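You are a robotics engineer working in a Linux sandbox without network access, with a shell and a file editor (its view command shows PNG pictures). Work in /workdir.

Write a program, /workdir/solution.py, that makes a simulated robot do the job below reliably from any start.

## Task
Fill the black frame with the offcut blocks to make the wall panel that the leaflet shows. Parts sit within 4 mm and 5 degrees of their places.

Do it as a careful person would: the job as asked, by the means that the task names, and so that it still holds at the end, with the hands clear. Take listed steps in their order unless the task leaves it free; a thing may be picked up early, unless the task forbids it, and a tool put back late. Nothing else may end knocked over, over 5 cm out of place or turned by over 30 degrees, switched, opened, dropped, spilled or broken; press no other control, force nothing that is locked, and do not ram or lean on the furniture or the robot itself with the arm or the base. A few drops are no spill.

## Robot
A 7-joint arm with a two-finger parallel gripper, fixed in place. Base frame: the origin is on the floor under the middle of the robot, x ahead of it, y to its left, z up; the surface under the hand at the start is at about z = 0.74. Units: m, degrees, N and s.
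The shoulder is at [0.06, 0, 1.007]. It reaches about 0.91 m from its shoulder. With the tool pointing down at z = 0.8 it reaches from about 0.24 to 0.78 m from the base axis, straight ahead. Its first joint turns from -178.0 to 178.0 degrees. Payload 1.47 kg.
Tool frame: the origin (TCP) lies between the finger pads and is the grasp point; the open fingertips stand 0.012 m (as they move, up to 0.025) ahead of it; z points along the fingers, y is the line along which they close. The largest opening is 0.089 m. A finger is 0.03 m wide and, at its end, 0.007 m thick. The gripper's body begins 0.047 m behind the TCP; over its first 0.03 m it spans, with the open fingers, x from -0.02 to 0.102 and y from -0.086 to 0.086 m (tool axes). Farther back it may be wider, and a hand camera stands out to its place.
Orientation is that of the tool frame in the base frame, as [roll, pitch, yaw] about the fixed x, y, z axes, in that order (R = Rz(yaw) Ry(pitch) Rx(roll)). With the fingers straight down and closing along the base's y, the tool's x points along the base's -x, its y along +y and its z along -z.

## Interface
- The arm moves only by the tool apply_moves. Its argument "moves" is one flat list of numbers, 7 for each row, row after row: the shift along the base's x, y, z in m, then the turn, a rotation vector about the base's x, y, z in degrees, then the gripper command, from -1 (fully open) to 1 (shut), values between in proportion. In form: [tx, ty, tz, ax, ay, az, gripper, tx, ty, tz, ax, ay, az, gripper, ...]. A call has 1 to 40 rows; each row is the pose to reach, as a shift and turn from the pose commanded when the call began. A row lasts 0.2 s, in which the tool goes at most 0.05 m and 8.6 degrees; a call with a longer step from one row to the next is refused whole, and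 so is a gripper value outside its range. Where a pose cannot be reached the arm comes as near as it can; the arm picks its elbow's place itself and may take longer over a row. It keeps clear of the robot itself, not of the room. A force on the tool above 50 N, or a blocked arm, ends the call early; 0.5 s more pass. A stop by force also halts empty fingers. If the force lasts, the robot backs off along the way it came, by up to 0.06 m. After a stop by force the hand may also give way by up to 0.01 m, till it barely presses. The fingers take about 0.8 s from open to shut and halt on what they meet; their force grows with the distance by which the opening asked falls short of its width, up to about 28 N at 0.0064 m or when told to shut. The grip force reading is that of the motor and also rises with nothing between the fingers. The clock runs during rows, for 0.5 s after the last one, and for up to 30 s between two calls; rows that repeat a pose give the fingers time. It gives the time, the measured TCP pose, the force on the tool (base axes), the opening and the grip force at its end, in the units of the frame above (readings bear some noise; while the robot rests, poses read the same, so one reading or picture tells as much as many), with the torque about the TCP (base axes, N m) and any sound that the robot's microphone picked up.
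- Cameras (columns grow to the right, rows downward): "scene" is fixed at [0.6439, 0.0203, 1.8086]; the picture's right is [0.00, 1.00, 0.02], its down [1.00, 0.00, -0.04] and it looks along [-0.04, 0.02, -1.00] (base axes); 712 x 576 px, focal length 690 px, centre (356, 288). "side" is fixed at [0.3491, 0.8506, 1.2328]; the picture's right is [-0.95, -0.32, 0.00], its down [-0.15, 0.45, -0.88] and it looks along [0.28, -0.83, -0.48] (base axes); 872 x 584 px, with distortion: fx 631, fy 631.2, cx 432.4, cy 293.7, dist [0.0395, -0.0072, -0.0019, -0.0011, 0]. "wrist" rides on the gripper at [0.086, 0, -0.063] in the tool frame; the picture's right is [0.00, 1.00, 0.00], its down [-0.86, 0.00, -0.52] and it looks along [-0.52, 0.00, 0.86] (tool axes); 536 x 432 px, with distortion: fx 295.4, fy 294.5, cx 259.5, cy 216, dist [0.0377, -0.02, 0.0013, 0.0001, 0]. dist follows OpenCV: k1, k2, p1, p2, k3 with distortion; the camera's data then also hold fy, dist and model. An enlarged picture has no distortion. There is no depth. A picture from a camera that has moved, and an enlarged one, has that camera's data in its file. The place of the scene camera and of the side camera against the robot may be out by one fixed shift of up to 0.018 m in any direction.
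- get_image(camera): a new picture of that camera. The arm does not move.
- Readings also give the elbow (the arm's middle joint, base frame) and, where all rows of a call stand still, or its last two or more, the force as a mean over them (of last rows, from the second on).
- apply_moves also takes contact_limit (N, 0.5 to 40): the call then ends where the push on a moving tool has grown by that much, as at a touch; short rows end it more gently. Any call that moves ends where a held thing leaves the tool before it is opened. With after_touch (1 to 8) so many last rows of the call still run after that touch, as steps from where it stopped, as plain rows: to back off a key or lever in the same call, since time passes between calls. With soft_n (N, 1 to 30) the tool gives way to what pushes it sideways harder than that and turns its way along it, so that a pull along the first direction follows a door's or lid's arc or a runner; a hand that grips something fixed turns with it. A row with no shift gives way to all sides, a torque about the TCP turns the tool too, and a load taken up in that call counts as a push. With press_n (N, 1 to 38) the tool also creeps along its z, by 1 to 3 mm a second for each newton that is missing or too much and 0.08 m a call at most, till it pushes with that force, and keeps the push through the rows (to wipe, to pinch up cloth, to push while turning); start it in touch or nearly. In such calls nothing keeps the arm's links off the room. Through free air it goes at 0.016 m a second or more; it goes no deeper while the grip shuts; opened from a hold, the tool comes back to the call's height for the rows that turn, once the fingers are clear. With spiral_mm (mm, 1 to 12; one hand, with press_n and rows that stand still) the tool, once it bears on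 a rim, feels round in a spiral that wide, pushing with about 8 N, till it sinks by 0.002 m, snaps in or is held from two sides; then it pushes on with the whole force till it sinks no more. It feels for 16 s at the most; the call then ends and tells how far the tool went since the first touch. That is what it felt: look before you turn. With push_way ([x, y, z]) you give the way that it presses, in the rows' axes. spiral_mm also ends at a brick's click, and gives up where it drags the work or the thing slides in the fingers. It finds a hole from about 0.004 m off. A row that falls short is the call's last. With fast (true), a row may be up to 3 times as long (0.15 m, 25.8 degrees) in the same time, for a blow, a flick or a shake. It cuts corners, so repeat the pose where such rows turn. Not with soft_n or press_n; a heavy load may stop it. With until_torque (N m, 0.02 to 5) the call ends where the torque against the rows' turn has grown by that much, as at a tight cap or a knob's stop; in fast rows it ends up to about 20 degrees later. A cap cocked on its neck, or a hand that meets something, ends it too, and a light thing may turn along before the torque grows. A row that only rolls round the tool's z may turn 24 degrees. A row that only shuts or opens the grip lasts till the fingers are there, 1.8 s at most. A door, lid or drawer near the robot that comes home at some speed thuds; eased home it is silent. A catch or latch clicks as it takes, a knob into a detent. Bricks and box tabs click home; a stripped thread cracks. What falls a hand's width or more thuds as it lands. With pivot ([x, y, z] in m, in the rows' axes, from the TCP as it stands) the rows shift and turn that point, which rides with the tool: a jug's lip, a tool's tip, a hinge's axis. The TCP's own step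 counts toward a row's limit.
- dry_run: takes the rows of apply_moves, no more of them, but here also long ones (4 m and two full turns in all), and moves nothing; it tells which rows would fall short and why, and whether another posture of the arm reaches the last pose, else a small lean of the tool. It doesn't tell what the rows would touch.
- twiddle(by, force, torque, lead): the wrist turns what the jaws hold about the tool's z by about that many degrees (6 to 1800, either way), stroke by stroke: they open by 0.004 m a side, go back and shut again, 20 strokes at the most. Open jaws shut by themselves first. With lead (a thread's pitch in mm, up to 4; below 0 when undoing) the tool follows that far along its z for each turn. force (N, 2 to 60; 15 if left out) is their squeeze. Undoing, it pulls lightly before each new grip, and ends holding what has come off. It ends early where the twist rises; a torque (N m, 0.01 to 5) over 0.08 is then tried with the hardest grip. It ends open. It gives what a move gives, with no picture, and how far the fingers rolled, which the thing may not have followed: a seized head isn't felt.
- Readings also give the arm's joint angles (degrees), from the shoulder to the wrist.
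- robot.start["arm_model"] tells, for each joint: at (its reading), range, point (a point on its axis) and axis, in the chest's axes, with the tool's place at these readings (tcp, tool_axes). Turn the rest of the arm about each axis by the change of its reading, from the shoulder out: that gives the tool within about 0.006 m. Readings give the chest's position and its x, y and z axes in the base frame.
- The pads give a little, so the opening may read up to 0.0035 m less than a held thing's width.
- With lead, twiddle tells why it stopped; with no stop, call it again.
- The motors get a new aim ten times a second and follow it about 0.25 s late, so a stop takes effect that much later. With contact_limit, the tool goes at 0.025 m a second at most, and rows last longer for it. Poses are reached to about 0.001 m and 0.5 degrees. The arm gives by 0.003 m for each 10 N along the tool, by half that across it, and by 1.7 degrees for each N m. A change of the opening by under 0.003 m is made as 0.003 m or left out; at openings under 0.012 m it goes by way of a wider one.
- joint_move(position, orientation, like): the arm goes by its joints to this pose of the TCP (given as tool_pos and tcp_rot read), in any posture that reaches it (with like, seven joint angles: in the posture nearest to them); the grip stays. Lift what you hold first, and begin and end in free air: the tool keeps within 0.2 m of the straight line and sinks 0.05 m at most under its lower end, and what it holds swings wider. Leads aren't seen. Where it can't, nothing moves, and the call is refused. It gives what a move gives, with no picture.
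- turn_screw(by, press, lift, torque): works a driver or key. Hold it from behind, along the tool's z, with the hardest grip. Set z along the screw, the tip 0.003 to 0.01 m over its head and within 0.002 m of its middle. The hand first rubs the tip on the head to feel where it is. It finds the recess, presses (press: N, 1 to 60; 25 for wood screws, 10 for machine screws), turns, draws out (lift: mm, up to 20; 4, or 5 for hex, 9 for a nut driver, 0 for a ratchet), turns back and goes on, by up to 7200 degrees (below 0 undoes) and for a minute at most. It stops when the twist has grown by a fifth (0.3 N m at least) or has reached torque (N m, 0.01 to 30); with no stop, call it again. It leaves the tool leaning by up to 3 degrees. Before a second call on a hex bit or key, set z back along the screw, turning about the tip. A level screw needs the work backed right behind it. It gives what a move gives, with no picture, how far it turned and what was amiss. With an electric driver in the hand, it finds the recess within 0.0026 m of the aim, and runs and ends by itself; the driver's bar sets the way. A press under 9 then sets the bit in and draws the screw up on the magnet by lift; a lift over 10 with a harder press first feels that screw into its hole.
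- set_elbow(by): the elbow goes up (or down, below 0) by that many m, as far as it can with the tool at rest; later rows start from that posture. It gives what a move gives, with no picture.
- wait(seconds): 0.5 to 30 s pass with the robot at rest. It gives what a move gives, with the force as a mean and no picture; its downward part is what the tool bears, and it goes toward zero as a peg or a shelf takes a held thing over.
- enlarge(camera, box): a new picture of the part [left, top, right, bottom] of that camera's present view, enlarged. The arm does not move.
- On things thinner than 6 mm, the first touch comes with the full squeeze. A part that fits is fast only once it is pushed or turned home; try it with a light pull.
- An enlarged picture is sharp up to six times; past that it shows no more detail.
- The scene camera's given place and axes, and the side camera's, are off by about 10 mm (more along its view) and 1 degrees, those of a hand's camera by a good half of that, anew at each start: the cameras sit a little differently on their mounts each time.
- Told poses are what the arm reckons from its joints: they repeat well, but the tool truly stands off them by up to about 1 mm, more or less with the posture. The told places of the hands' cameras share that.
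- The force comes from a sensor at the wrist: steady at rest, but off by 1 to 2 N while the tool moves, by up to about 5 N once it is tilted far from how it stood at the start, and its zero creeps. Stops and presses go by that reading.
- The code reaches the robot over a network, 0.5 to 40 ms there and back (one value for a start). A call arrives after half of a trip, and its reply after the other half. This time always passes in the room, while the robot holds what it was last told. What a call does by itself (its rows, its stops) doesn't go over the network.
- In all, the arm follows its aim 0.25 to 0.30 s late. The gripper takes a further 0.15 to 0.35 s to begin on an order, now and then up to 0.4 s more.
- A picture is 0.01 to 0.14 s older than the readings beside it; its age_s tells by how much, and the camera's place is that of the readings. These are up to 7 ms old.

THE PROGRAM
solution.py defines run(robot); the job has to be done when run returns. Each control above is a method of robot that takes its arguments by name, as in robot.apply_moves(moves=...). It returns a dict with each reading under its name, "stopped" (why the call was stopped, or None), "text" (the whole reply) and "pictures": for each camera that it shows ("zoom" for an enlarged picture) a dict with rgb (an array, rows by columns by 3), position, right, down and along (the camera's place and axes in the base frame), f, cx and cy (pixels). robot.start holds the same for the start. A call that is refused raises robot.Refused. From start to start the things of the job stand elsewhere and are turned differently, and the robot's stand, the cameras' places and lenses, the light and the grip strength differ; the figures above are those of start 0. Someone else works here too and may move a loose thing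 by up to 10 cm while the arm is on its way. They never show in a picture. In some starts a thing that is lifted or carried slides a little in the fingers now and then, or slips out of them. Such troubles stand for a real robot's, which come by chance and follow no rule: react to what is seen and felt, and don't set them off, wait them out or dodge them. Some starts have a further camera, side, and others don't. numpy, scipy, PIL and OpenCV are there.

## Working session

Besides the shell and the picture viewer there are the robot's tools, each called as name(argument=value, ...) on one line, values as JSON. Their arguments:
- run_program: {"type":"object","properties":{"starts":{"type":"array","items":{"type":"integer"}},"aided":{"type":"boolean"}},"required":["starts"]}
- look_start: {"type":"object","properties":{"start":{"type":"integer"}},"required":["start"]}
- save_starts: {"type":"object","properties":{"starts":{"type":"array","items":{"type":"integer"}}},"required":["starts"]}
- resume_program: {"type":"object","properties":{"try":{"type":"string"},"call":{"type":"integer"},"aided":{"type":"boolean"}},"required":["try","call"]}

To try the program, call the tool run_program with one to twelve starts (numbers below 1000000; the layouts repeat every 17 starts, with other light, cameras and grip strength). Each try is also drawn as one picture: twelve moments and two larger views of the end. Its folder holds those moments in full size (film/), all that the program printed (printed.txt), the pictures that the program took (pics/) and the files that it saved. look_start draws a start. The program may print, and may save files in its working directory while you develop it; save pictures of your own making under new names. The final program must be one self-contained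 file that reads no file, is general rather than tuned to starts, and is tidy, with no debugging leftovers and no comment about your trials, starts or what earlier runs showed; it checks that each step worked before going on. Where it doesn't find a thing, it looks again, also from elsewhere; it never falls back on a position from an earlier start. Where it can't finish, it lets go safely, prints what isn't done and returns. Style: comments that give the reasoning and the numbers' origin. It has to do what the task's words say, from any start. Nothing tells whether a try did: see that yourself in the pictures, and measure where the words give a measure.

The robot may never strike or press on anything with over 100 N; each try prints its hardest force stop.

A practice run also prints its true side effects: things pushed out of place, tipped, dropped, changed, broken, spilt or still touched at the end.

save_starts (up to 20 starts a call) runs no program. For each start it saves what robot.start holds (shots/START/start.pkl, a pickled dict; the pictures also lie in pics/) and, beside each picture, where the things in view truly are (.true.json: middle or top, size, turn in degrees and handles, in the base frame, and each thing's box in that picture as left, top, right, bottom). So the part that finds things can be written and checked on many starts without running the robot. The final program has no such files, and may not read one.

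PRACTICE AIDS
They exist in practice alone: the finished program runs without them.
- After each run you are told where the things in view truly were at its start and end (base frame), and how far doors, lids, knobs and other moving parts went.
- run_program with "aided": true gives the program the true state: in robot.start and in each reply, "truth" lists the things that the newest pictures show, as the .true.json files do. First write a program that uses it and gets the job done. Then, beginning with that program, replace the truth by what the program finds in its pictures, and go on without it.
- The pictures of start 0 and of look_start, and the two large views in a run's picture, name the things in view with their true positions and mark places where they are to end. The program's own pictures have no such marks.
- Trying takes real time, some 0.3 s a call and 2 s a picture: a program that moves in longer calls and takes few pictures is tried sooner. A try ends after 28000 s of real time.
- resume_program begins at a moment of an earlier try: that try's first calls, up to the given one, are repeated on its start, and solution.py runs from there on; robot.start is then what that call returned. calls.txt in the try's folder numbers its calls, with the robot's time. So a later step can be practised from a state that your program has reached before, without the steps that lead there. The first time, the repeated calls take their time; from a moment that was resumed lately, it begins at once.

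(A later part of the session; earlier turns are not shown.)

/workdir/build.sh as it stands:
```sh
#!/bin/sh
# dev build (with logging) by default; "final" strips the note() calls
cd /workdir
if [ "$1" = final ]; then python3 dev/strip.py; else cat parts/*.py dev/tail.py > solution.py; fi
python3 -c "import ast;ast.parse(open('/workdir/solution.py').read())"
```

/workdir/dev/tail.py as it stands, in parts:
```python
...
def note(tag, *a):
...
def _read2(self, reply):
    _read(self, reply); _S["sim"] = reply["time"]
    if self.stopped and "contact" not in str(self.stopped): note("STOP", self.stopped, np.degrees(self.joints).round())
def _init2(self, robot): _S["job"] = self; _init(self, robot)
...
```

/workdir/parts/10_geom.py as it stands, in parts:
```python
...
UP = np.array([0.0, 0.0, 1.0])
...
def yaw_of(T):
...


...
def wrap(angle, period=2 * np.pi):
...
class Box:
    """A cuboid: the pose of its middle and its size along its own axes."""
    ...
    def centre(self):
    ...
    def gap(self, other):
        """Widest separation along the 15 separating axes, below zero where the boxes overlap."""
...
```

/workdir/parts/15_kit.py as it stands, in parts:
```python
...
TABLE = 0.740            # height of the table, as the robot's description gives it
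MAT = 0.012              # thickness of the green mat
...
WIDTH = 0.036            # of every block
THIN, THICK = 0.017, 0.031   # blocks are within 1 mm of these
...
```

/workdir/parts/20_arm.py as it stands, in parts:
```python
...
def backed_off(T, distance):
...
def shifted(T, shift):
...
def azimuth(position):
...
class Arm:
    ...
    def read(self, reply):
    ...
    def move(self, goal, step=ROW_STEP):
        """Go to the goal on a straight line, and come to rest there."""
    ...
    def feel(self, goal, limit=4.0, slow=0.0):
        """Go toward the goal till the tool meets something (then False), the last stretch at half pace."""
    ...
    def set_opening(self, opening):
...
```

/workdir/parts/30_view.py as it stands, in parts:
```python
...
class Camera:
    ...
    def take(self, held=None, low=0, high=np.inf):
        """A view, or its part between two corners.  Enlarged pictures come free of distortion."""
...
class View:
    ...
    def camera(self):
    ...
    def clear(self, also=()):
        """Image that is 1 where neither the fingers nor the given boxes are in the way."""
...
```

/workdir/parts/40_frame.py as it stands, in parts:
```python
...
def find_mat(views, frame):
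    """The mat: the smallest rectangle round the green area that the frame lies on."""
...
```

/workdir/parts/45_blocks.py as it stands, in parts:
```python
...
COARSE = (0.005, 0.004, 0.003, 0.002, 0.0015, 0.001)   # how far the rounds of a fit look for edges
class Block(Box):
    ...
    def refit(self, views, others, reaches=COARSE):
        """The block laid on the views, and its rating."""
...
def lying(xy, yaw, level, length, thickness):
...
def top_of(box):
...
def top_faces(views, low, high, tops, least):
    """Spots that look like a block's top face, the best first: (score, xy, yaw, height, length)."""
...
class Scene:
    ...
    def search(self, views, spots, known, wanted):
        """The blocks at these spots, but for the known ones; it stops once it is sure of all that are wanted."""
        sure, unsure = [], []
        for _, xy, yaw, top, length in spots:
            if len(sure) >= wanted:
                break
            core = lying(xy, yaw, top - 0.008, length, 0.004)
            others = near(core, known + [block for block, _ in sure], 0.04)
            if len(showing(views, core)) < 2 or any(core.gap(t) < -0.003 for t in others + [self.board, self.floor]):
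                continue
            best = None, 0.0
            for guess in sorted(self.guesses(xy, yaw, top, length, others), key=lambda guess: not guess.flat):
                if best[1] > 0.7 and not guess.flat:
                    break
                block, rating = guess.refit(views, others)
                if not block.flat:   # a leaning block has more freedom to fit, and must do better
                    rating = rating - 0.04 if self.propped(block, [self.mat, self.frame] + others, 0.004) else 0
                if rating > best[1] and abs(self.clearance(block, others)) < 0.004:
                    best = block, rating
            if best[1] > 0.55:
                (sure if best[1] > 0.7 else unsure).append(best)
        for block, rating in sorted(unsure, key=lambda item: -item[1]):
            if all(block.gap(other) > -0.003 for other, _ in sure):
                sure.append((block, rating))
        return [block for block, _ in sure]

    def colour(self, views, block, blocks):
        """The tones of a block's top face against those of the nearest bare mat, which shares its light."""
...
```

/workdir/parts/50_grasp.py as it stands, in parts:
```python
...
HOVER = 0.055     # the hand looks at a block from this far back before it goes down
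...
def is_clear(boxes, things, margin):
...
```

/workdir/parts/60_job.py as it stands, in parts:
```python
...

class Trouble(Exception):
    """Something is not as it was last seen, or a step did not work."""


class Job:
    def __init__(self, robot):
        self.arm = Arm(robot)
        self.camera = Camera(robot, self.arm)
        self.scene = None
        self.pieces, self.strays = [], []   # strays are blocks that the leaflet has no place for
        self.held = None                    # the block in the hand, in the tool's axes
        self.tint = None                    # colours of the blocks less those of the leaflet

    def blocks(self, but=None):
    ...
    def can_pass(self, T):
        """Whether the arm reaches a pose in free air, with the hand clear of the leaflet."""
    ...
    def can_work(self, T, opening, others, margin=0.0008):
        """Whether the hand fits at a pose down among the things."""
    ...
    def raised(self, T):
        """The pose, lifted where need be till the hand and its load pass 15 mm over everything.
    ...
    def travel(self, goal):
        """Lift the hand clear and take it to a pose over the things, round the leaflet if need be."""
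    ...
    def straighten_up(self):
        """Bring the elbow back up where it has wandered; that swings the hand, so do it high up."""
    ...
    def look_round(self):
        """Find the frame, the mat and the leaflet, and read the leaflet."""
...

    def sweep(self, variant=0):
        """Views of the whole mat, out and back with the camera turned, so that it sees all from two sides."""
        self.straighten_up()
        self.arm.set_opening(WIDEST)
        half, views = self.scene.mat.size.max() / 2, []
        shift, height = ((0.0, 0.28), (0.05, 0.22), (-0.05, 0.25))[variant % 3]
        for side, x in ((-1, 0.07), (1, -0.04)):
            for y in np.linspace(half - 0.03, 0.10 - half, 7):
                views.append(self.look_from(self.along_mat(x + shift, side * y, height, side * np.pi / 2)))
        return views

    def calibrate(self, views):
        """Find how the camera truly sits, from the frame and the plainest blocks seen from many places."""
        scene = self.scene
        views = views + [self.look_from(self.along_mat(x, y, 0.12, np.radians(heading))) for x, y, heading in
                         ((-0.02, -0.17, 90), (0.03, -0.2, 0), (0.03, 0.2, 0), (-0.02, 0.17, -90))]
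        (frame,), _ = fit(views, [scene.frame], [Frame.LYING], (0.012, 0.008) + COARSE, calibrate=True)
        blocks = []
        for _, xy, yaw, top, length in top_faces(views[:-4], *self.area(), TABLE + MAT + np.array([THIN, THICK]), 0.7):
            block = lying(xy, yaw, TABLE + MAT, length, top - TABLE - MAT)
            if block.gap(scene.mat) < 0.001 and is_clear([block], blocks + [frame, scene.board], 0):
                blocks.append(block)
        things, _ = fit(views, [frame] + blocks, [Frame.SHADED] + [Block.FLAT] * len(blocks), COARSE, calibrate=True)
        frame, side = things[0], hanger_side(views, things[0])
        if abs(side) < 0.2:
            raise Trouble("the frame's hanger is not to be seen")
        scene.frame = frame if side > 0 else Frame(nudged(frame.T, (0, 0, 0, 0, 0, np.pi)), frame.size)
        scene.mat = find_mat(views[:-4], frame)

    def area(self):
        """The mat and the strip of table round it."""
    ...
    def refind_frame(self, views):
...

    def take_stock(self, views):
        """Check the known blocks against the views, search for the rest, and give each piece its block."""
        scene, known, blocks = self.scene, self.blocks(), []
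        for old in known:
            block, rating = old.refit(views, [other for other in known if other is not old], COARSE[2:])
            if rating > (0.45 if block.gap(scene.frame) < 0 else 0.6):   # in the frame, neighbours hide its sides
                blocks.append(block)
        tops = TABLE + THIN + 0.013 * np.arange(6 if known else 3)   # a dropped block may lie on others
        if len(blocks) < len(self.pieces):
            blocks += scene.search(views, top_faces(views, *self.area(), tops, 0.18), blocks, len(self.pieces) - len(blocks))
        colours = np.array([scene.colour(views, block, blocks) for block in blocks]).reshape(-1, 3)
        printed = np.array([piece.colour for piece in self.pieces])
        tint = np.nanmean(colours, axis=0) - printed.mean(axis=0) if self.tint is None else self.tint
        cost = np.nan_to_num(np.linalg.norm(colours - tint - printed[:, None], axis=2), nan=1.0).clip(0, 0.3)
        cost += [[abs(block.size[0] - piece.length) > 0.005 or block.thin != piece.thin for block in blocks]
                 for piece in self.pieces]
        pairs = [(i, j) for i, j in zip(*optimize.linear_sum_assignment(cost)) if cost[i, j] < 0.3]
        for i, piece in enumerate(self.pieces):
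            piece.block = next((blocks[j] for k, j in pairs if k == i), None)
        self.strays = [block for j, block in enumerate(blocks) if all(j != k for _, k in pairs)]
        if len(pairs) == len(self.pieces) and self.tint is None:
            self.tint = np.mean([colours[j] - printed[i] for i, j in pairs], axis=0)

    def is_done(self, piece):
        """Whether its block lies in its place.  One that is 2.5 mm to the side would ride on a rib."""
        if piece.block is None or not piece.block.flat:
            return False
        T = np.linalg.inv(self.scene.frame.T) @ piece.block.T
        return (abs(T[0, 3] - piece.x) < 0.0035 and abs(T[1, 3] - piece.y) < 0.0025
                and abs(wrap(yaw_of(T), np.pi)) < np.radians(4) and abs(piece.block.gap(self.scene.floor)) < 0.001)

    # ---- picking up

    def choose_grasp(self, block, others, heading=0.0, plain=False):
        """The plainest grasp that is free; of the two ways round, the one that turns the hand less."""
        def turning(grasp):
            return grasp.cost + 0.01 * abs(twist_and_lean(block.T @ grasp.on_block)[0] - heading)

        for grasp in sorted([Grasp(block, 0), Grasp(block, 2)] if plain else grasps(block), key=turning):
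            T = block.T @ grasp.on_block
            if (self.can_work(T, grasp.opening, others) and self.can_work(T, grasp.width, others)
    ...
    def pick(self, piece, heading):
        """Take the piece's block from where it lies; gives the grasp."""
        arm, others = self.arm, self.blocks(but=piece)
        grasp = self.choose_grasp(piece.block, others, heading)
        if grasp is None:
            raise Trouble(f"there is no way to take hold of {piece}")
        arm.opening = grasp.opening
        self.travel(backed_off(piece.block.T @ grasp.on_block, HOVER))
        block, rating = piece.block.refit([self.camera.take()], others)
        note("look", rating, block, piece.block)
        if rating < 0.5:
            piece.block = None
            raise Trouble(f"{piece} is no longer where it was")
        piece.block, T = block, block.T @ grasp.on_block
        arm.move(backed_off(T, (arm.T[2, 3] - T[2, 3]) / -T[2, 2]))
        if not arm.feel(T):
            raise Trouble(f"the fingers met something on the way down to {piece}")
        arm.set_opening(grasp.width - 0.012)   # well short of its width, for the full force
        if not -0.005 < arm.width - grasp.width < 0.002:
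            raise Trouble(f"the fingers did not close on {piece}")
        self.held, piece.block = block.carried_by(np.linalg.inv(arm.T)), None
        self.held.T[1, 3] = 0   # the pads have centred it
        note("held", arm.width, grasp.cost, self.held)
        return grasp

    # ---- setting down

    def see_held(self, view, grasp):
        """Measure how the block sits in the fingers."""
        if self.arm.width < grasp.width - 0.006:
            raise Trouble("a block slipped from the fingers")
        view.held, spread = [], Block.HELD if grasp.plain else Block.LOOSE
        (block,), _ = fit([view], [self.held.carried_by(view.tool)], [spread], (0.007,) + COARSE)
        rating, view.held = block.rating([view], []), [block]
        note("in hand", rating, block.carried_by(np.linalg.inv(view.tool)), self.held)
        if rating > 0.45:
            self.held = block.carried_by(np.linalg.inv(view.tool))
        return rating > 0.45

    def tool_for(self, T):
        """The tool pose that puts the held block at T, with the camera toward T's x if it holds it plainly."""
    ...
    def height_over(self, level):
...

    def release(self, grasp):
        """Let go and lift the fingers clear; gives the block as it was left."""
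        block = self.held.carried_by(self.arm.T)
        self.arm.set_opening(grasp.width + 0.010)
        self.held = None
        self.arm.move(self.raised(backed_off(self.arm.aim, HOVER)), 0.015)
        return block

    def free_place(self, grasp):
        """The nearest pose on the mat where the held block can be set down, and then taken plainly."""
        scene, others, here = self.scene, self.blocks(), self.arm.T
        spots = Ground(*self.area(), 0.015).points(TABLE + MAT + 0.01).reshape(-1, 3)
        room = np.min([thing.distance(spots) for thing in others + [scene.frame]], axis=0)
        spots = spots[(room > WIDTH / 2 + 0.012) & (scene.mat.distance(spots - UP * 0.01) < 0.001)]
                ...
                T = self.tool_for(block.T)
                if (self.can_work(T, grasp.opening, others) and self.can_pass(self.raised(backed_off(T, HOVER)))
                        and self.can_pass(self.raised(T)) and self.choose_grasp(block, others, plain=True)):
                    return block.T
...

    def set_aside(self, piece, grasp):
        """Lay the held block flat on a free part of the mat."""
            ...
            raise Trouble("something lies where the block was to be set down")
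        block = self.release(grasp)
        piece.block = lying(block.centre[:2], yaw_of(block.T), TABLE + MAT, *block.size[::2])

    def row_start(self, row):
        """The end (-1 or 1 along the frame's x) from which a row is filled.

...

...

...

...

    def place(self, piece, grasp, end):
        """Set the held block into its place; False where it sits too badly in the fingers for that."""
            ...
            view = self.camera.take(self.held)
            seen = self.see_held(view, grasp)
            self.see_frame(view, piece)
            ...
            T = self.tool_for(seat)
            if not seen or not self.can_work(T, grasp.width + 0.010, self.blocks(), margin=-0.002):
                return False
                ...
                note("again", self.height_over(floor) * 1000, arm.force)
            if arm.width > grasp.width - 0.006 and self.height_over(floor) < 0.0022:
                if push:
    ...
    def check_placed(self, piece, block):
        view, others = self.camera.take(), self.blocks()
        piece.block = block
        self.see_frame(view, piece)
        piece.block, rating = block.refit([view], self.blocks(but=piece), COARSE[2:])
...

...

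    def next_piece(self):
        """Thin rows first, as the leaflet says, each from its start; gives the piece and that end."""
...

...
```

View /workdir/start0/pics/000_scene.png

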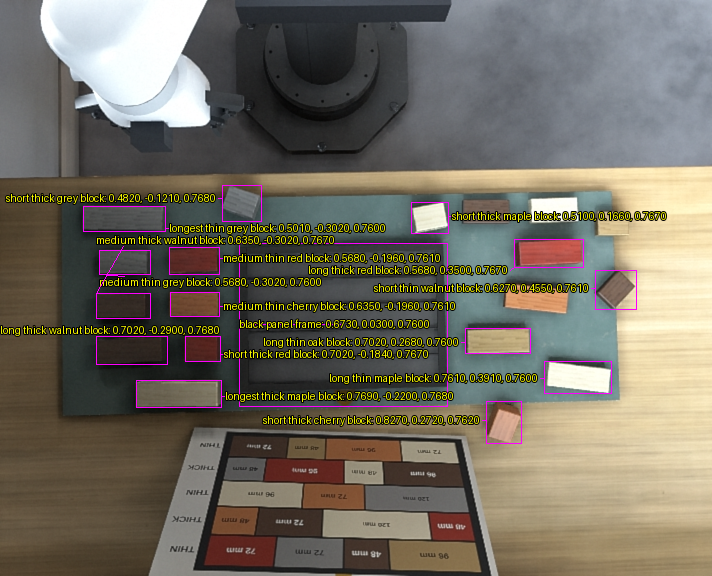

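```bash
cd /workdir; cp -r parts /tmp/parts_v1; python3 - <<'EOF'
import re
p='parts/60_job.py'; s=open(p).read()
def rep(a,b,n=1):
    global s
    assert s.count(a)>=1,a
    if n==1: assert s.count(a)==1,(a,s.count(a))
    s=s.replace(a,b)
rep('''        self.held = None                    # the block in the hand, in the tool's axes
        self.tint = None                    # colours of the blocks less those of the leaflet
''','''        self.held = self.grasp = None       # the block in the hand, in the tool's axes, and its grasp
        self.tint = None                    # colours of the blocks less those of the leaflet
        self.calibrated = False
''')
rep('''    def sweep(self, variant=0):''','''    def sweep(self, variant):''')
rep('''        scene.mat = find_mat(views[:-4], frame)
''','''        scene.mat, self.calibrated = find_mat(views[:-4], frame), True
''')
a=s.index('    def take_stock'); b=s.index('    def is_done')
s=s[:a]+'''    def take_stock(self, views):
        """Check the known blocks against the views, search for the rest, and give each piece its block."""
        scene, known, blocks, owners = self.scene, self.blocks(), [], []
        for piece in (piece for piece in self.pieces if piece.block):
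            block, rating = piece.block.refit(views, self.blocks(but=piece), COARSE[2:])
            note("known", str(piece), rating, block, piece.block) if rating < 0.55 else None
            if rating > (0.4 if block.gap(scene.frame) < 0 else 0.5):   # in the frame, neighbours hide its sides
                blocks.append(block)
                owners.append(piece)
        tops = TABLE + THIN + 0.013 * np.arange(6 if known else 3)   # a dropped block may lie on others
        if len(blocks) < len(self.pieces):
            blocks += scene.search(views, top_faces(views, *self.area(), tops, 0.18), blocks, len(self.pieces) - len(blocks))
        if not blocks:
            raise Trouble("no block is to be seen")
        colours = np.array([scene.colour(views, block, blocks) for block in blocks])
        printed = np.array([piece.colour for piece in self.pieces])
        tint = np.nanmean(colours, axis=0) - printed.mean(axis=0) if self.tint is None else self.tint
        cost = np.nan_to_num(np.linalg.norm(colours - tint - printed[:, None], axis=2), nan=1.0)
        raw = cost.copy()
        if self.tint is not None:   # the light differs from place to place, so a known block keeps its piece
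            for j, piece in enumerate(owners):
                cost[self.pieces.index(piece), j] /= 2
        cost = cost.clip(0, 0.3) + [[abs(block.size[0] - piece.length) > 0.005 or block.thin != piece.thin
                                     for block in blocks] for piece in self.pieces]
        pairs = [(i, j) for i, j in zip(*optimize.linear_sum_assignment(cost)) if cost[i, j] < 0.3]
        note("colours", np.array([raw[i, j] for i, j in pairs]))
        for i, piece in enumerate(self.pieces):
            piece.block = next((blocks[j] for k, j in pairs if k == i), None)
        self.strays = [block for j, block in enumerate(blocks)
                       if all(j != k for _, k in pairs) and block.rating(views, []) > 0.6]
        if len(pairs) == len(self.pieces) and self.tint is None:
            self.tint = np.mean([colours[j] - printed[i] for i, j in pairs], axis=0)

    def survey(self, variant):
        """See afresh where everything lies."""
        if not self.pieces:
            self.look_round()
        views = self.sweep(variant)
        self.refind_frame(views)
        if not self.calibrated:
            self.calibrate(views)
        self.take_stock(views)
        note("stock", self)
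        for piece in self.pieces:
            if piece.block is None:
                raise Trouble(f"{piece} is not to be seen")

'''+s[b:]
rep('''        """Take the piece's block from where it lies; gives the grasp."""''','''        """Take the piece's block from where it lies."""''')
rep('''        note("held", arm.width, grasp.cost, self.held)
        return grasp
''','''        self.grasp = grasp
        note("held", arm.width, grasp.cost, self.held)

    def holding(self):
        """Empty fingers close 12 mm further, and the pads give by 3.5 mm at the most."""
        return self.held is not None and self.arm.width > self.grasp.width - 0.006
''')
rep('''    def see_held(self, view, grasp):
        """Measure how the block sits in the fingers."""
        if self.arm.width < grasp.width - 0.006:''','''    def see_held(self, view):
        """Measure how the block sits in the fingers."""
        if not self.holding():''')
rep('''Block.HELD if grasp.plain else''','''Block.HELD if self.grasp.plain else''')
rep('''    def release(self, grasp):''','''    def release(self):''')
rep('''        self.arm.set_opening(grasp.width + 0.010)
        self.held = None''','''        self.arm.set_opening(self.grasp.width + 0.010)
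        self.held = None''')
rep('''    def free_place(self, grasp):
        """The nearest pose on the mat where the held block can be set down, and then taken plainly."""
        scene, others, here = self.scene, self.blocks(), self.arm.T''','''    def free_place(self, taken):
        """The nearest pose on the mat where the held block can be set down, and then taken plainly."""
        scene, others, here = self.scene, self.blocks() + taken, self.arm.T''')
rep('''self.can_work(T, grasp.opening, others) and self.can_pass(self.raised(backed_off(T, HOVER)))
                        and self.can_pass(self.raised(T))''','''self.can_work(T, self.grasp.opening, others) and self.can_pass(self.raised(backed_off(T, HOVER)))
                        and self.can_pass(self.raised(T))''')
a=s.index('    def set_aside'); b=s.index('    def row_start')
s=s[:a]+'''    def set_aside(self):
        """Lay the held block flat on a free part of the mat; gives the block."""
        self.travel(self.arm.aim)
        self.see_held(self.camera.take(self.held))
        taken = []
        for _ in range(5):
            place = self.free_place(taken)
            self.travel(self.tool_for(place))
            seen = self.see_held(self.camera.take(self.held))
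            self.travel(self.tool_for(place))
            self.arm.feel(shifted(self.tool_for(place), -UP * 0.006), slow=0.016)
            note("aside", self.height_over(TABLE + MAT) * 1000, place[:3, 3] * 1000)
            if self.height_over(TABLE + MAT) < (0.004 if seen else 0.008):
                block = self.release()
                return lying(block.centre[:2], yaw_of(block.T), TABLE + MAT, *block.size[::2])
            taken.append(Box(place, self.held.size + (0.03, 0.03, 0)))   # something has been put there
        raise Trouble("there is no free place on the mat")

'''+s[b:]
rep('''    def place(self, piece, grasp, end):''','''    def place(self, piece, end):''')
rep('''seen = self.see_held(view, grasp)''','''seen = self.see_held(view)''')
rep('''self.can_work(T, grasp.width + 0.010, self.blocks(), margin=-0.002)''','''self.can_work(T, WIDTH + 0.010, self.blocks(), margin=-0.002)''')
rep('''if arm.width > grasp.width - 0.006 and self.height_over(floor) < 0.0022:''','''if self.holding() and self.height_over(floor) < 0.0022:''')
rep('''block = self.release(grasp)
                self.check''','''block = self.release()
                self.check''')
rep('''        view, others = self.camera.take(), self.blocks()
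        piece.block = block
''','''        view, piece.block = self.camera.take(), block
''')
a=s.index('    def next_piece')
s=s[:a]+'''    def left(self):
        return [piece for piece in self.pieces if not self.is_done(piece)]

    def in_the_way(self):
        """The piece whose block lies highest on the frame or on another block, or None."""
        def covers(piece):
            below = Box(shifted(piece.block.T, -UP * 0.005), piece.block.size - (0.006, 0.006, 0))
            return not is_clear([below], self.blocks(but=piece) + [self.scene.frame], 0)

        return max(filter(covers, self.left()), key=lambda piece: top_of(piece.block), default=None)

    def next_piece(self):
        """Thin rows first, as the leaflet says, each from its start; gives the piece and that end."""
        row = min(self.left(), key=lambda piece: (not piece.thin, piece.row)).row
        end = self.row_start(row)
        return max((piece for piece in self.left() if piece.row == row), key=lambda piece: piece.x * end), end

    def lay_next(self):
        """Move one block: into its place if it is due and can be held plainly, else aside."""
        due, end = self.next_piece()
        piece = self.in_the_way() or due
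        note("lay", str(piece), end)
        self.straighten_up()
        frame = self.scene.frame
        self.pick(piece, wrap(yaw_of(frame.T) + (np.pi if end < 0 else 0) - azimuth(frame.centre)))
        if not (piece is due and self.grasp.plain and self.place(piece, end)):
            piece.block = self.set_aside()

    def free_hand(self):
        """After a setback: lay down what is held, and lift the open hand well clear."""
        arm = self.arm
        arm.set_opening(arm.opening)   # time for the fingers to close, if the block has gone
        if self.holding():
            try:
                self.set_aside()
            except Trouble:
                if self.holding():   # wherever it is, lower it till it rests on something
                    arm.feel(shifted(arm.aim, -UP * self.height_over(TABLE)))
        self.held = None
        arm.set_opening(max(arm.opening, arm.width + 0.012, WIDTH + 0.010))
        arm.move(shifted(backed_off(arm.aim, 0.03), UP * max(0.0, TABLE + 0.11 - arm.aim[2, 3])), 0.015)

    def build(self):
        """Survey, lay the thin rows, survey, lay the thick rows, survey; a setback costs a further round."""
        for variant in range(ROUNDS):
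            try:
                self.survey(variant)
                if not self.left():
                    return
                thin = self.next_piece()[0].thin
                for _ in range(2 * len(self.pieces)):
                    if not any(piece.thin == thin for piece in self.left()):
                        break
                    self.lay_next()
            except Trouble as trouble:
                print(f"Setback: {trouble}.")
                self.free_hand()


def run(robot):
    job = Job(robot)
    try:
        job.build()
    except robot.Refused as refusal:
        print(f"The robot refused a call: {refusal}")
        job.free_hand()
    if not job.pieces:
        print("Not done: the frame or the leaflet was not found, so no block has been laid.")
    for piece in job.left():
        print(f"Not done: {piece}.")
'''
rep('''class Trouble(Exception):''','''ROUNDS = 16   # three for the work itself, the rest for setbacks


class Trouble(Exception):''')
open(p,'w').write(s)
p='parts/45_blocks.py'; s=open(p).read()
rep('''            if best[1] > 0.55:''','''            if best[1] > 0.45:''')
open(p,'w').write(s)
p='dev/tail.py'; s=open(p).read()
rep('''"contact" not in str(self.stopped)''','''"as much as was asked" not in str(self.stopped)''')
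open(p,'w').write(s)
EOF
./build.sh
```

```text
(no output)
```

run_program(starts=[8])

```text
start 8: the program ran to its end; ended at 654 s after 388 calls; force stops 0; side effects: none; picture: runs/011_start8/film.png
truly, at the start (base frame, m): black panel frame middle [0.623, 0.03, 0.76], turned -90.0 degrees; long thin oak block middle [0.652, 0.268, 0.76], turned -90.0 degrees; short thin walnut block middle [0.597, 0.441, 0.761], turned -122.0 degrees; medium thin grey block middle [0.518, -0.302, 0.76], turned -91.0 degrees; medium thin red block middle [0.518, -0.196, 0.761], turned -89.0 degrees; short thick red block middle [0.652, -0.184, 0.767], turned -91.0 degrees; longest thick maple block middle [0.722, -0.317, 0.768], turned 72.0 degrees; medium thick walnut block middle [0.585, -0.302, 0.767], turned -91.0 degrees; short thick cherry block middle [0.737, 0.234, 0.768], turned 50.0 degrees; longest thin grey block middle [0.456, -0.326, 0.76], turned -89.0 degrees; medium thin cherry block middle [0.585, -0.196, 0.761], turned -91.0 degrees; long thin maple block middle [0.719, 0.35, 0.76], turned -92.0 degrees; long thick walnut block middle [0.652, -0.29, 0.768], turned -88.0 degrees; short thick maple block middle [0.518, 0.244, 0.767], turned -89.0 degrees; long thick red block middle [0.525, 0.438, 0.767], turned -87.0 degrees; short thick grey block middle [0.456, -0.054, 0.768], turned -101.0 degrees
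truly, at the end (base frame, m): black panel frame middle [0.623, 0.031, 0.76], turned -90.0 degrees; long thin oak block middle [0.689, 0.128, 0.769], turned -90.0 degrees; short thin walnut block middle [0.69, 0.056, 0.77], turned -90.0 degrees; medium thin grey block middle [0.689, -0.004, 0.769], turned -90.0 degrees; medium thin red block middle [0.69, -0.078, 0.77], turned -90.0 degrees; short thick red block middle [0.649, 0.152, 0.776], turned -90.0 degrees; longest thick maple block middle [0.649, 0.067, 0.777], turned 90.0 degrees; medium thick walnut block middle [0.65, -0.029, 0.776], turned -90.0 degrees; short thick cherry block middle [0.65, -0.091, 0.777], turned 90.0 degrees; longest thin grey block middle [0.609, 0.116, 0.769], turned -90.0 degrees; medium thin cherry block middle [0.61, 0.02, 0.77], turned -90.0 degrees; long thin maple block middle [0.61, -0.066, 0.769], turned -90.0 degrees; long thick walnut block middle [0.57, 0.128, 0.777], turned -90.0 degrees; short thick maple block middle [0.57, 0.056, 0.776], turned -90.0 degrees; long thick red block middle [0.57, -0.016, 0.776], turned -90.0 degrees; short thick grey block middle [0.57, -0.089, 0.777], turned -90.0 degrees
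```

```bash
cd /workdir; cat runs/011_start8/printed.txt; grep -v -E " (look|held|frame|neighbour|in hand|pushed) " runs/011_start8/log.txt | cut -c1-230
```

```text
  101    70 v23  colours [0.03 0.06 0.08 0.09 0.14 0.1  0.1  0.05 0.11 0.07 0.05 0.09 0.05 0.08 0.07 0.11 0.04 0.03 0.02]
  101    70 v23  lay the thin 96 mm block of row 1, 0 mm from the left -1
  127   119 v25  down -0.35 [ 0.  -0.2  0.6] [ 0.48 -0.33 -0.09]
  131   124 v26  placed 0.69 [-1.14 -0.16] 0.060
  131   124 v26  lay the thin 48 mm block of row 1, 96 mm from the left -1.00
  147   142 v28  down 0.76 [-0.2 -0.1  1.2] [ 0.6  -0.37  0.76]
  151   147 v29  placed 0.56 [-0.58 -0.07] 0.30
  151   147 v29  lay the thin 72 mm block of row 1, 144 mm from the left -1.00
  165   165 v31  down 0.29 [-0.6 -0.1  1. ] [ 0.08 -0.31  0.39]
  170   169 v32  placed 0.67 [-1.67 -0.15] 0.18
  170   169 v32  lay the thin 72 mm block of row 1, 216 mm from the left -1.00
  184   186 v34  down 0.39 [-0.2 -0.5  0.7] [ 0.02 -0.59  0.44]
  186   189 v35  placed 0.70 [0.72 0.25] -1.29
  186   189 v35  lay the thin 120 mm block of row 3, 0 mm from the left -1
  203   208 v37  down -0.30 [-0.2 -0.3  0.3] [-0.16 -0.15  0.17]
  207   212 v38  placed 0.67 [-1.03 -0.26] 0.003
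  207   212 v38  lay the thin 72 mm block of row 3, 120 mm from the left -1.00
  223   231 v40  down 0.81 [-0.5 -0.5  0.5] [ 0.16 -0.31  0.88]
  229   235 v41  placed 0.66 [-0.78  0.11] -0.19
  229   235 v41  lay the thin 96 mm block of row 3, 192 mm from the left -1.00
  246   253 v44  aside -0.23 [694.84 328.32 760.35]
  249   256 v44  lay the thin 96 mm block of row 3, 192 mm from the left -1.00
  265   273 v46  down 0.18 [ 0.2 -0.4  0.4] [ 0.06 -0.09  0.36]
  268   276 v47  placed 0.68 [0.22 0.23] 0.20
  268   276 v47  lay the thin 72 mm block of row 5, 0 mm from the left -1
  284   293 v49  down 0.58 [-0.5 -0.2  0.4] [-0.26 -0.32  0.69]
  288   298 v50  placed 0.68 [-0.25  0.23] -0.14
  288   298 v50  lay the thin 96 mm block of row 5, 72 mm from the left -1.00
  304   314 v52  down 0.12 [-1.  -0.2  1.5] [-0.08 -0.48  0.15]
  309   318 v53  placed 0.68 [-1.68 -0.31] -0.17
  309   318 v53  lay the thin 48 mm block of row 5, 168 mm from the left -1.00
  327   337 v55  down 0.71 [-0.5  0.   0.4] [-0.14  0.15  0.72]
  332   342 v56  placed 0.71 [-1.07  0.3 ] 0.21
  332   342 v56  lay the thin 72 mm block of row 5, 216 mm from the left -1.00
  348   359 v58  down 0.072 [-0.2  0.   0.9] [ 0.   -0.31  0.24]
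  351   362 v59  placed 0.74 [-0.18 -0.12] 0.33
  380   400 v73  known the thin 72 mm block of row 1, 216 mm from the left 0.51 d [ 1.39 -0.55 -0.08] [0.   0.   1.11] t17.8
  382   400 v73  colours [0.08 0.02 0.08 0.13 0.13 0.1  0.08 0.05 0.1  0.03 0.11 0.08 0.05 0.09 0.07 0.09 0.1  0.05 0.09]
  382   400 v73  lay the thick 48 mm block of row 2, 0 mm from the left -1
  397   420 v75  down -0.19 [-0.8 -0.1  0.7] [ 0.12 -0.17 -0.16]
  402   425 v76  placed 0.68 [-1.25 -0.18] -0.26
  402   425 v76  lay the thick 120 mm block of row 2, 48 mm from the left -1.00
  419   444 v79  aside 1.12 [ 709.84 -211.68  767.97]
  421   448 v79  lay the thick 120 mm block of row 2, 48 mm from the left -1.00
  435   464 v81  down 0.86 [-0.1 -0.2  0. ] [-0.32 -0.4   1.14]
  440   468 v82  placed 0.71 [ 0.37 -0.15] 0.047
  440   468 v82  lay the thick 72 mm block of row 2, 168 mm from the left -1.00
  453   486 v84  down 0.14 [-0.4 -0.5  0. ] [ 0.06 -0.3   0.35]
  458   490 v85  placed 0.66 [-0.76  0.48] 0.20
  458   490 v85  lay the thick 48 mm block of row 2, 240 mm from the left -1.00
  475   508 v88  aside 2.13 [709.84 238.32 767.96]
  477   511 v88  lay the thick 48 mm block of row 2, 240 mm from the left -1.00
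  493   527 v90  down 0.88 [-0.8 -0.3  0.5] [ 0.21 -0.4   0.9 ]
  496   530 v91  placed 0.71 [0.82 0.44] 0.043
  496   530 v91  lay the thick 96 mm block of row 4, 0 mm from the left -1
  513   548 v93  down 0.69 [-0.4 -0.4  0.8] [0.09 0.38 0.76]
  518   553 v94  placed 0.71 [-0.3   0.14] 0.023
  518   553 v94  lay the thick 48 mm block of row 4, 96 mm from the left -1.00
  533   568 v96  down -0.36 [-0.6 -0.4  0.7] [ 0.28 -0.35 -0.23]
  537   573 v97  placed 0.67 [-1.61  0.23] 0.30
  537   573 v97  lay the thick 96 mm block of row 4, 144 mm from the left -1.00
  552   593 v99  down 0.055 [-0.3 -0.5 -0.1] [ 0.24 -0.28  0.17]
  557   597 v100 placed 0.59 [-1.42 -0.07] -0.038
  557   597 v100 lay the thick 48 mm block of row 4, 240 mm from the left -1.00
  569   612 v102 down 1.09 [-0.8 -0.2  0.3] [0.06 0.01 1.13]
  571   615 v103 placed 0.65 [-0.29 -0.  ] 0.30
  597   654 v117 known the thick 48 mm block of row 2, 0 mm from the left 0.44 d [-0.11 -0.93 -0.29] [0.   0.   2.65] t30.7
  599   654 v117 colours [0.09 0.05 0.08 0.24 0.17 0.06 0.11 0.07 0.13 0.07 0.12 0.03 0.09 0.1  0.08 0.11 0.06 0.07 0.02]
  599   654 v117 end 19
```

View /workdir/runs/011_start8/film.png

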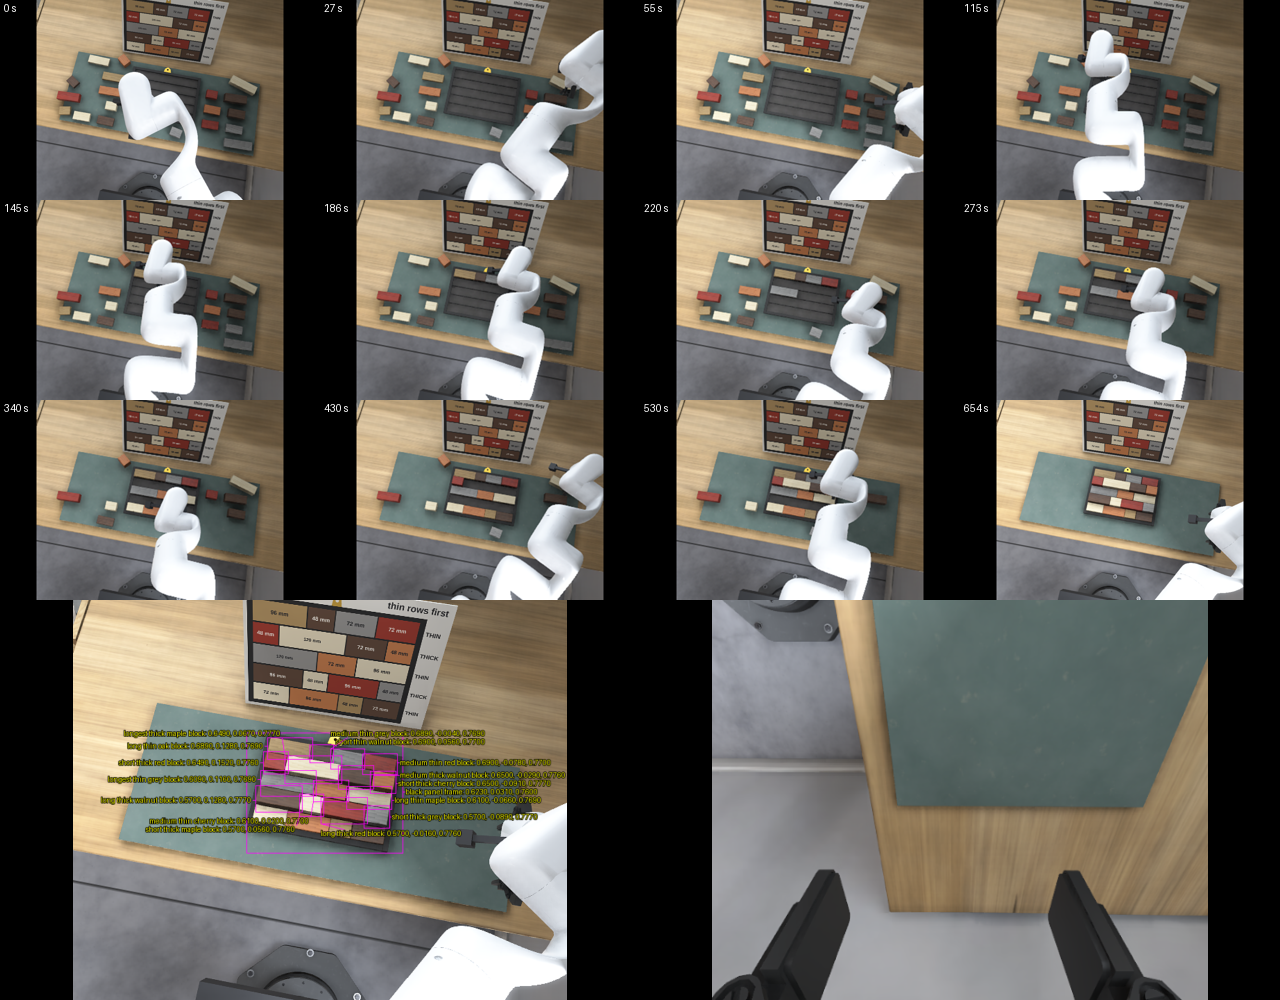

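```bash
cd /workdir; cat > dev/show.sh <<'EOF'
#!/bin/sh
# short digest of run logs
for d in "$@"; do echo "== $d"; grep -E " (stock|TROUBLE|STOP|CRASH|aside|again|known|end) |Error" $d/log.txt | sed -e 's/ mm from the left//g; s/ mm block of//g; s/ nnnnKKKKnnnKKKKnnnn//; s/mount \[[^]]*\]//; s/  */ /g' | cut -c1-${W:-200}; done
EOF
chmod +x dev/show.sh
```

```text
(no output)
```

run_program(starts=[17,20,21,23])

```text
start 17: the program ran to its end; ended at 1287 s after 706 calls; force stops 0; side effects: none; picture: runs/012_start17/film.png
truly, at the start (base frame, m): black panel frame middle [0.673, 0.03, 0.76], turned -90.0 degrees; long thin oak block middle [0.702, 0.268, 0.76], turned -90.0 degrees; short thin walnut block middle [0.627, 0.455, 0.761], turned 135.0 degrees; medium thin grey block middle [0.568, -0.302, 0.76], turned -91.0 degrees; medium thin red block middle [0.568, -0.196, 0.761], turned -89.0 degrees; short thick red block middle [0.702, -0.184, 0.767], turned -91.0 degrees; longest thick maple block middle [0.769, -0.22, 0.768], turned -91.0 degrees; medium thick walnut block middle [0.635, -0.302, 0.767], turned -91.0 degrees; short thick cherry block middle [0.827, 0.273, 0.762], turned -18.0 degrees; longest thin grey block middle [0.501, -0.302, 0.76], turned -92.0 degrees; medium thin cherry block middle [0.635, -0.196, 0.761], turned -91.0 degrees; long thin maple block middle [0.761, 0.391, 0.76], turned 82.0 degrees; long thick walnut block middle [0.702, -0.29, 0.768], turned -88.0 degrees; short thick maple block middle [0.51, 0.166, 0.767], turned -80.0 degrees; long thick red block middle [0.568, 0.35, 0.767], turned -88.0 degrees; short thick grey block middle [0.482, -0.121, 0.768], turned 70.0 degrees
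truly, at the end (base frame, m): black panel frame middle [0.674, 0.031, 0.76], turned -90.0 degrees; long thin oak block middle [0.741, 0.128, 0.769], turned -90.0 degrees; short thin walnut block middle [0.741, 0.054, 0.77], turned 90.0 degrees; medium thin grey block middle [0.741, -0.007, 0.769], turned -90.0 degrees; medium thin red block middle [0.74, -0.079, 0.77], turned -90.0 degrees; short thick red block middle [0.701, 0.152, 0.776], turned -90.0 degrees; longest thick maple block middle [0.7, 0.068, 0.777], turned -90.0 degrees; medium thick walnut block middle [0.7, -0.029, 0.776], turned -90.0 degrees; short thick cherry block middle [0.701, -0.09, 0.777], turned -90.0 degrees; longest thin grey block middle [0.66, 0.116, 0.769], turned -90.0 degrees; medium thin cherry block middle [0.661, 0.02, 0.77], turned -90.0 degrees; long thin maple block middle [0.661, -0.066, 0.769], turned 90.0 degrees; long thick walnut block middle [0.621, 0.128, 0.777], turned -90.0 degrees; short thick maple block middle [0.621, 0.056, 0.776], turned -90.0 degrees; long thick red block middle [0.621, -0.016, 0.776], turned -90.0 degrees; short thick grey block middle [0.621, -0.09, 0.777], turned 89.0 degrees
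Setback: the fingers did not close on the thin 96 mm block of row 1, 0 mm from the left.
Setback: there is no free place on the mat.
Setback: the fingers met something on the way down to the thick 48 mm block of row 2, 240 mm from the left.
Setback: there is no free place on the mat.
Setback: the thick 48 mm block of row 2, 240 mm from the left is not to be seen.
Setback: there is no free place on the mat.
Setback: the fingers met something on the way down to the thick 48 mm block of row 2, 240 mm from the left.

start 20: the program ran to its end; ended at 1192 s after 692 calls; force stops 0; side effects: none; picture: runs/012_start20/film.png
truly, at the start (base frame, m): black panel frame middle [0.623, -0.02, 0.76], turned -90.0 degrees; long thin oak block middle [0.666, 0.214, 0.76], turned -91.0 degrees; short thin walnut block middle [0.651, 0.402, 0.761], turned -11.0 degrees; medium thin grey block middle [0.518, -0.352, 0.76], turned -91.0 degrees; medium thin red block middle [0.518, -0.246, 0.761], turned -89.0 degrees; short thick red block middle [0.725, -0.22, 0.767], turned 110.0 degrees; longest thick maple block middle [0.736, -0.376, 0.768], turned -58.0 degrees; medium thick walnut block middle [0.585, -0.352, 0.767], turned -91.0 degrees; short thick cherry block middle [0.809, 0.258, 0.756], turned 140.0 degrees; longest thin grey block middle [0.409, -0.337, 0.755], turned 90.0 degrees; medium thin cherry block middle [0.585, -0.246, 0.761], turned -91.0 degrees; long thin maple block middle [0.719, 0.3, 0.76], turned -92.0 degrees; long thick walnut block middle [0.652, -0.34, 0.768], turned -88.0 degrees; short thick maple block middle [0.518, 0.194, 0.767], turned -89.0 degrees; long thick red block middle [0.518, 0.336, 0.767], turned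 107.0 degrees; short thick grey block middle [0.455, -0.024, 0.768], turned 155.0 degrees
truly, at the end (base frame, m): black panel frame middle [0.622, -0.02, 0.76], turned -90.0 degrees; long thin oak block middle [0.689, 0.076, 0.769], turned -90.0 degrees; short thin walnut block middle [0.689, 0.003, 0.77], turned -90.0 degrees; medium thin grey block middle [0.689, -0.057, 0.769], turned -90.0 degrees; medium thin red block middle [0.69, -0.129, 0.77], turned -90.0 degrees; short thick red block middle [0.649, 0.101, 0.776], turned 90.0 degrees; longest thick maple block middle [0.649, 0.016, 0.777], turned -90.0 degrees; medium thick walnut block middle [0.65, -0.081, 0.776], turned -91.0 degrees; short thick cherry block middle [0.649, -0.141, 0.777], turned 90.0 degrees; longest thin grey block middle [0.61, 0.064, 0.769], turned 90.0 degrees; medium thin cherry block middle [0.61, -0.033, 0.77], turned -90.0 degrees; long thin maple block middle [0.61, -0.117, 0.769], turned -90.0 degrees; long thick walnut block middle [0.57, 0.077, 0.777], turned -90.0 degrees; short thick maple block middle [0.569, 0.004, 0.776], turned -90.0 degrees; long thick red block middle [0.57, -0.068, 0.776], turned 90.0 degrees; short thick grey block middle [0.57, -0.141, 0.777], turned 90.0 degrees
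Setback: the thin 72 mm block of row 1, 216 mm from the left is not to be seen.
Setback: the fingers did not close on the thin 72 mm block of row 1, 216 mm from the left.
Setback: the thin 72 mm block of row 1, 216 mm from the left is not to be seen.
Setback: the thin 72 mm block of row 1, 216 mm from the left is not to be seen.
Setback: the frame is no longer where it was.
Setback: the arm stopped on its way (stopped in row 7: the held thing left the tool; the commanded pose is now the measured one).
Setback: the arm stopped on its way (stopped in row 4: the held thing left the tool; the commanded pose is now the measured one).

start 21: the program ran to its end; ended at 631 s after 365 calls; force stops 0; side effects: none; picture: runs/012_start21/film.png
truly, at the start (base frame, m): black panel frame middle [0.473, -0.02, 0.76], turned -90.0 degrees; long thin oak block middle [0.502, 0.218, 0.76], turned -90.0 degrees; short thin walnut block middle [0.524, 0.391, 0.761], turned 141.0 degrees; medium thin grey block middle [0.368, -0.352, 0.76], turned -91.0 degrees; medium thin red block middle [0.505, -0.263, 0.761], turned -72.0 degrees; short thick red block middle [0.638, -0.273, 0.755], turned -140.0 degrees; longest thick maple block middle [0.569, -0.27, 0.768], turned -91.0 degrees; medium thick walnut block middle [0.425, -0.391, 0.767], turned 85.0 degrees; short thick cherry block middle [0.569, 0.194, 0.768], turned -89.0 degrees; longest thin grey block middle [0.301, -0.352, 0.76], turned -92.0 degrees; medium thin cherry block middle [0.435, -0.246, 0.761], turned -91.0 degrees; long thin maple block middle [0.569, 0.3, 0.76], turned -92.0 degrees; long thick walnut block middle [0.519, -0.381, 0.768], turned -169.0 degrees; short thick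 maple block middle [0.261, 0.106, 0.765], turned -43.0 degrees; long thick red block middle [0.368, 0.3, 0.767], turned -88.0 degrees; short thick grey block middle [0.287, -0.14, 0.768], turned -74.0 degrees
truly, at the end (base frame, m): black panel frame middle [0.472, -0.021, 0.76], turned -90.0 degrees; long thin oak block middle [0.539, 0.075, 0.769], turned -90.0 degrees; short thin walnut block middle [0.538, 0.002, 0.77], turned 90.0 degrees; medium thin grey block middle [0.538, -0.059, 0.769], turned -90.0 degrees; medium thin red block middle [0.538, -0.131, 0.77], turned -90.0 degrees; short thick red block middle [0.499, 0.099, 0.776], turned -90.0 degrees; longest thick maple block middle [0.499, 0.015, 0.777], turned -90.0 degrees; medium thick walnut block middle [0.498, -0.082, 0.776], turned 90.0 degrees; short thick cherry block middle [0.498, -0.142, 0.777], turned -90.0 degrees; longest thin grey block middle [0.46, 0.063, 0.769], turned -90.0 degrees; medium thin cherry block middle [0.459, -0.034, 0.77], turned -90.0 degrees; long thin maple block middle [0.459, -0.118, 0.769], turned -90.0 degrees; long thick walnut block middle [0.42, 0.075, 0.777], turned -90.0 degrees; short thick maple block middle [0.418, 0.002, 0.776], turned -90.0 degrees; long thick red block middle [0.419, -0.07, 0.776], turned -90.0 degrees; short thick grey block middle [0.418, -0.142, 0.777], turned -90.0 degrees

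start 23: the program ran to its end; ended at 1285 s after 746 calls; force stops 0; side effects: none; picture: runs/012_start23/film.png
truly, at the start (base frame, m): black panel frame middle [0.567, -0.041, 0.76], turned -169.0 degrees; long thin oak block middle [0.652, 0.218, 0.76], turned -90.0 degrees; short thin walnut block middle [0.638, 0.395, 0.761], turned 33.0 degrees; medium thin grey block middle [0.518, -0.352, 0.76], turned -91.0 degrees; medium thin red block middle [0.518, -0.246, 0.761], turned -89.0 degrees; short thick red block middle [0.652, -0.234, 0.767], turned -91.0 degrees; longest thick maple block middle [0.719, -0.27, 0.768], turned -91.0 degrees; medium thick walnut block middle [0.585, -0.352, 0.767], turned -91.0 degrees; short thick cherry block middle [0.803, 0.294, 0.756], turned 67.0 degrees; longest thin grey block middle [0.451, -0.352, 0.76], turned -92.0 degrees; medium thin cherry block middle [0.585, -0.246, 0.761], turned -91.0 degrees; long thin maple block middle [0.719, 0.3, 0.76], turned -92.0 degrees; long thick walnut block middle [0.652, -0.34, 0.768], turned -88.0 degrees; short thick maple block middle [0.518, 0.194, 0.767], turned -89.0 degrees; long thick red block middle [0.518, 0.3, 0.767], turned -88.0 degrees; short thick grey block middle [0.451, -0.234, 0.768], turned -88.0 degrees
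truly, at the end (base frame, m): black panel frame middle [0.571, -0.041, 0.76], turned -169.0 degrees; long thin oak block middle [0.679, -0.089, 0.769], turned -169.0 degrees; short thin walnut block middle [0.608, -0.101, 0.77], turned 11.0 degrees; medium thin grey block middle [0.549, -0.113, 0.769], turned 11.0 degrees; medium thin red block middle [0.477, -0.127, 0.77], turned 11.0 degrees; short thick red block middle [0.652, -0.234, 0.767], turned -91.0 degrees; longest thick maple block middle [0.719, -0.27, 0.768], turned -91.0 degrees; medium thick walnut block middle [0.585, -0.352, 0.767], turned -91.0 degrees; short thick cherry block middle [0.803, 0.294, 0.756], turned 67.0 degrees; longest thin grey block middle [0.652, -0.012, 0.769], turned 11.0 degrees; medium thin cherry block middle [0.557, -0.03, 0.77], turned 11.0 degrees; long thin maple block middle [0.474, -0.047, 0.769], turned -169.0 degrees; long thick walnut block middle [0.652, -0.34, 0.768], turned -88.0 degrees; short thick maple block middle [0.518, 0.194, 0.767], turned -89.0 degrees; long thick red block middle [0.518, 0.3, 0.767], turned -88.0 degrees; short thick grey block middle [0.451, -0.234, 0.768], turned -88.0 degrees
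Setback: the frame is no longer where it was.
Setback: the thin 72 mm block of row 3, 120 mm from the left is not to be seen.
Setback: the fingers did not close on the thin 72 mm block of row 3, 120 mm from the left.
Setback: the fingers did not close on the thin 72 mm block of row 3, 120 mm from the left.
Setback: the fingers did not close on the thin 72 mm block of row 3, 120 mm from the left.
Setback: the fingers did not close on the thin 72 mm block of row 3, 120 mm from the left.
Setback: the fingers did not close on the thin 72 mm block of row 3, 120 mm from the left.
Setback: the fingers did not close on the thin 72 mm block of row 3, 120 mm from the left.
Setback: the fingers did not close on the thin 72 mm block of row 3, 120 mm from the left.
Setback: the arm stopped on its way (stopped in row 3: the held thing left the tool; the commanded pose is now the measured one).
Setback: the fingers did not close on the thin 72 mm block of row 3, 120 mm from the left.
Setback: the fingers did not close on the thin 72 mm block of row 3, 120 mm from the left.
Setback: there is no way to take hold of the thin 72 mm block of row 3, 120 mm from the left.
Setback: the fingers did not close on the thin 72 mm block of row 3, 120 mm from the left.
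Setback: the fingers did not close on the thin 72 mm block of row 3, 120 mm from the left.
Setback: the fingers did not close on the thin 72 mm block of row 3, 120 mm from the left.
Not done: the thick 48 mm block of row 2, 0 mm from the left.
Not done: the thick 120 mm block of row 2, 48 mm from the left.
Not done: the thick 72 mm block of row 2, 168 mm from the left.
Not done: the thick 48 mm block of row 2, 240 mm from the left.
Not done: the thin 72 mm block of row 3, 120 mm from the left.
Not done: the thick 96 mm block of row 4, 0 mm from the left.
Not done: the thick 48 mm block of row 4, 96 mm from the left.
Not done: the thick 96 mm block of row 4, 144 mm from the left.
Not done: the thick 48 mm block of row 4, 240 mm from the left.
Not done: the thin 96 mm block of row 5, 72 mm from the left.
Not done: the thin 48 mm block of row 5, 168 mm from the left.
Not done: the thin 72 mm block of row 5, 216 mm from the left.
```

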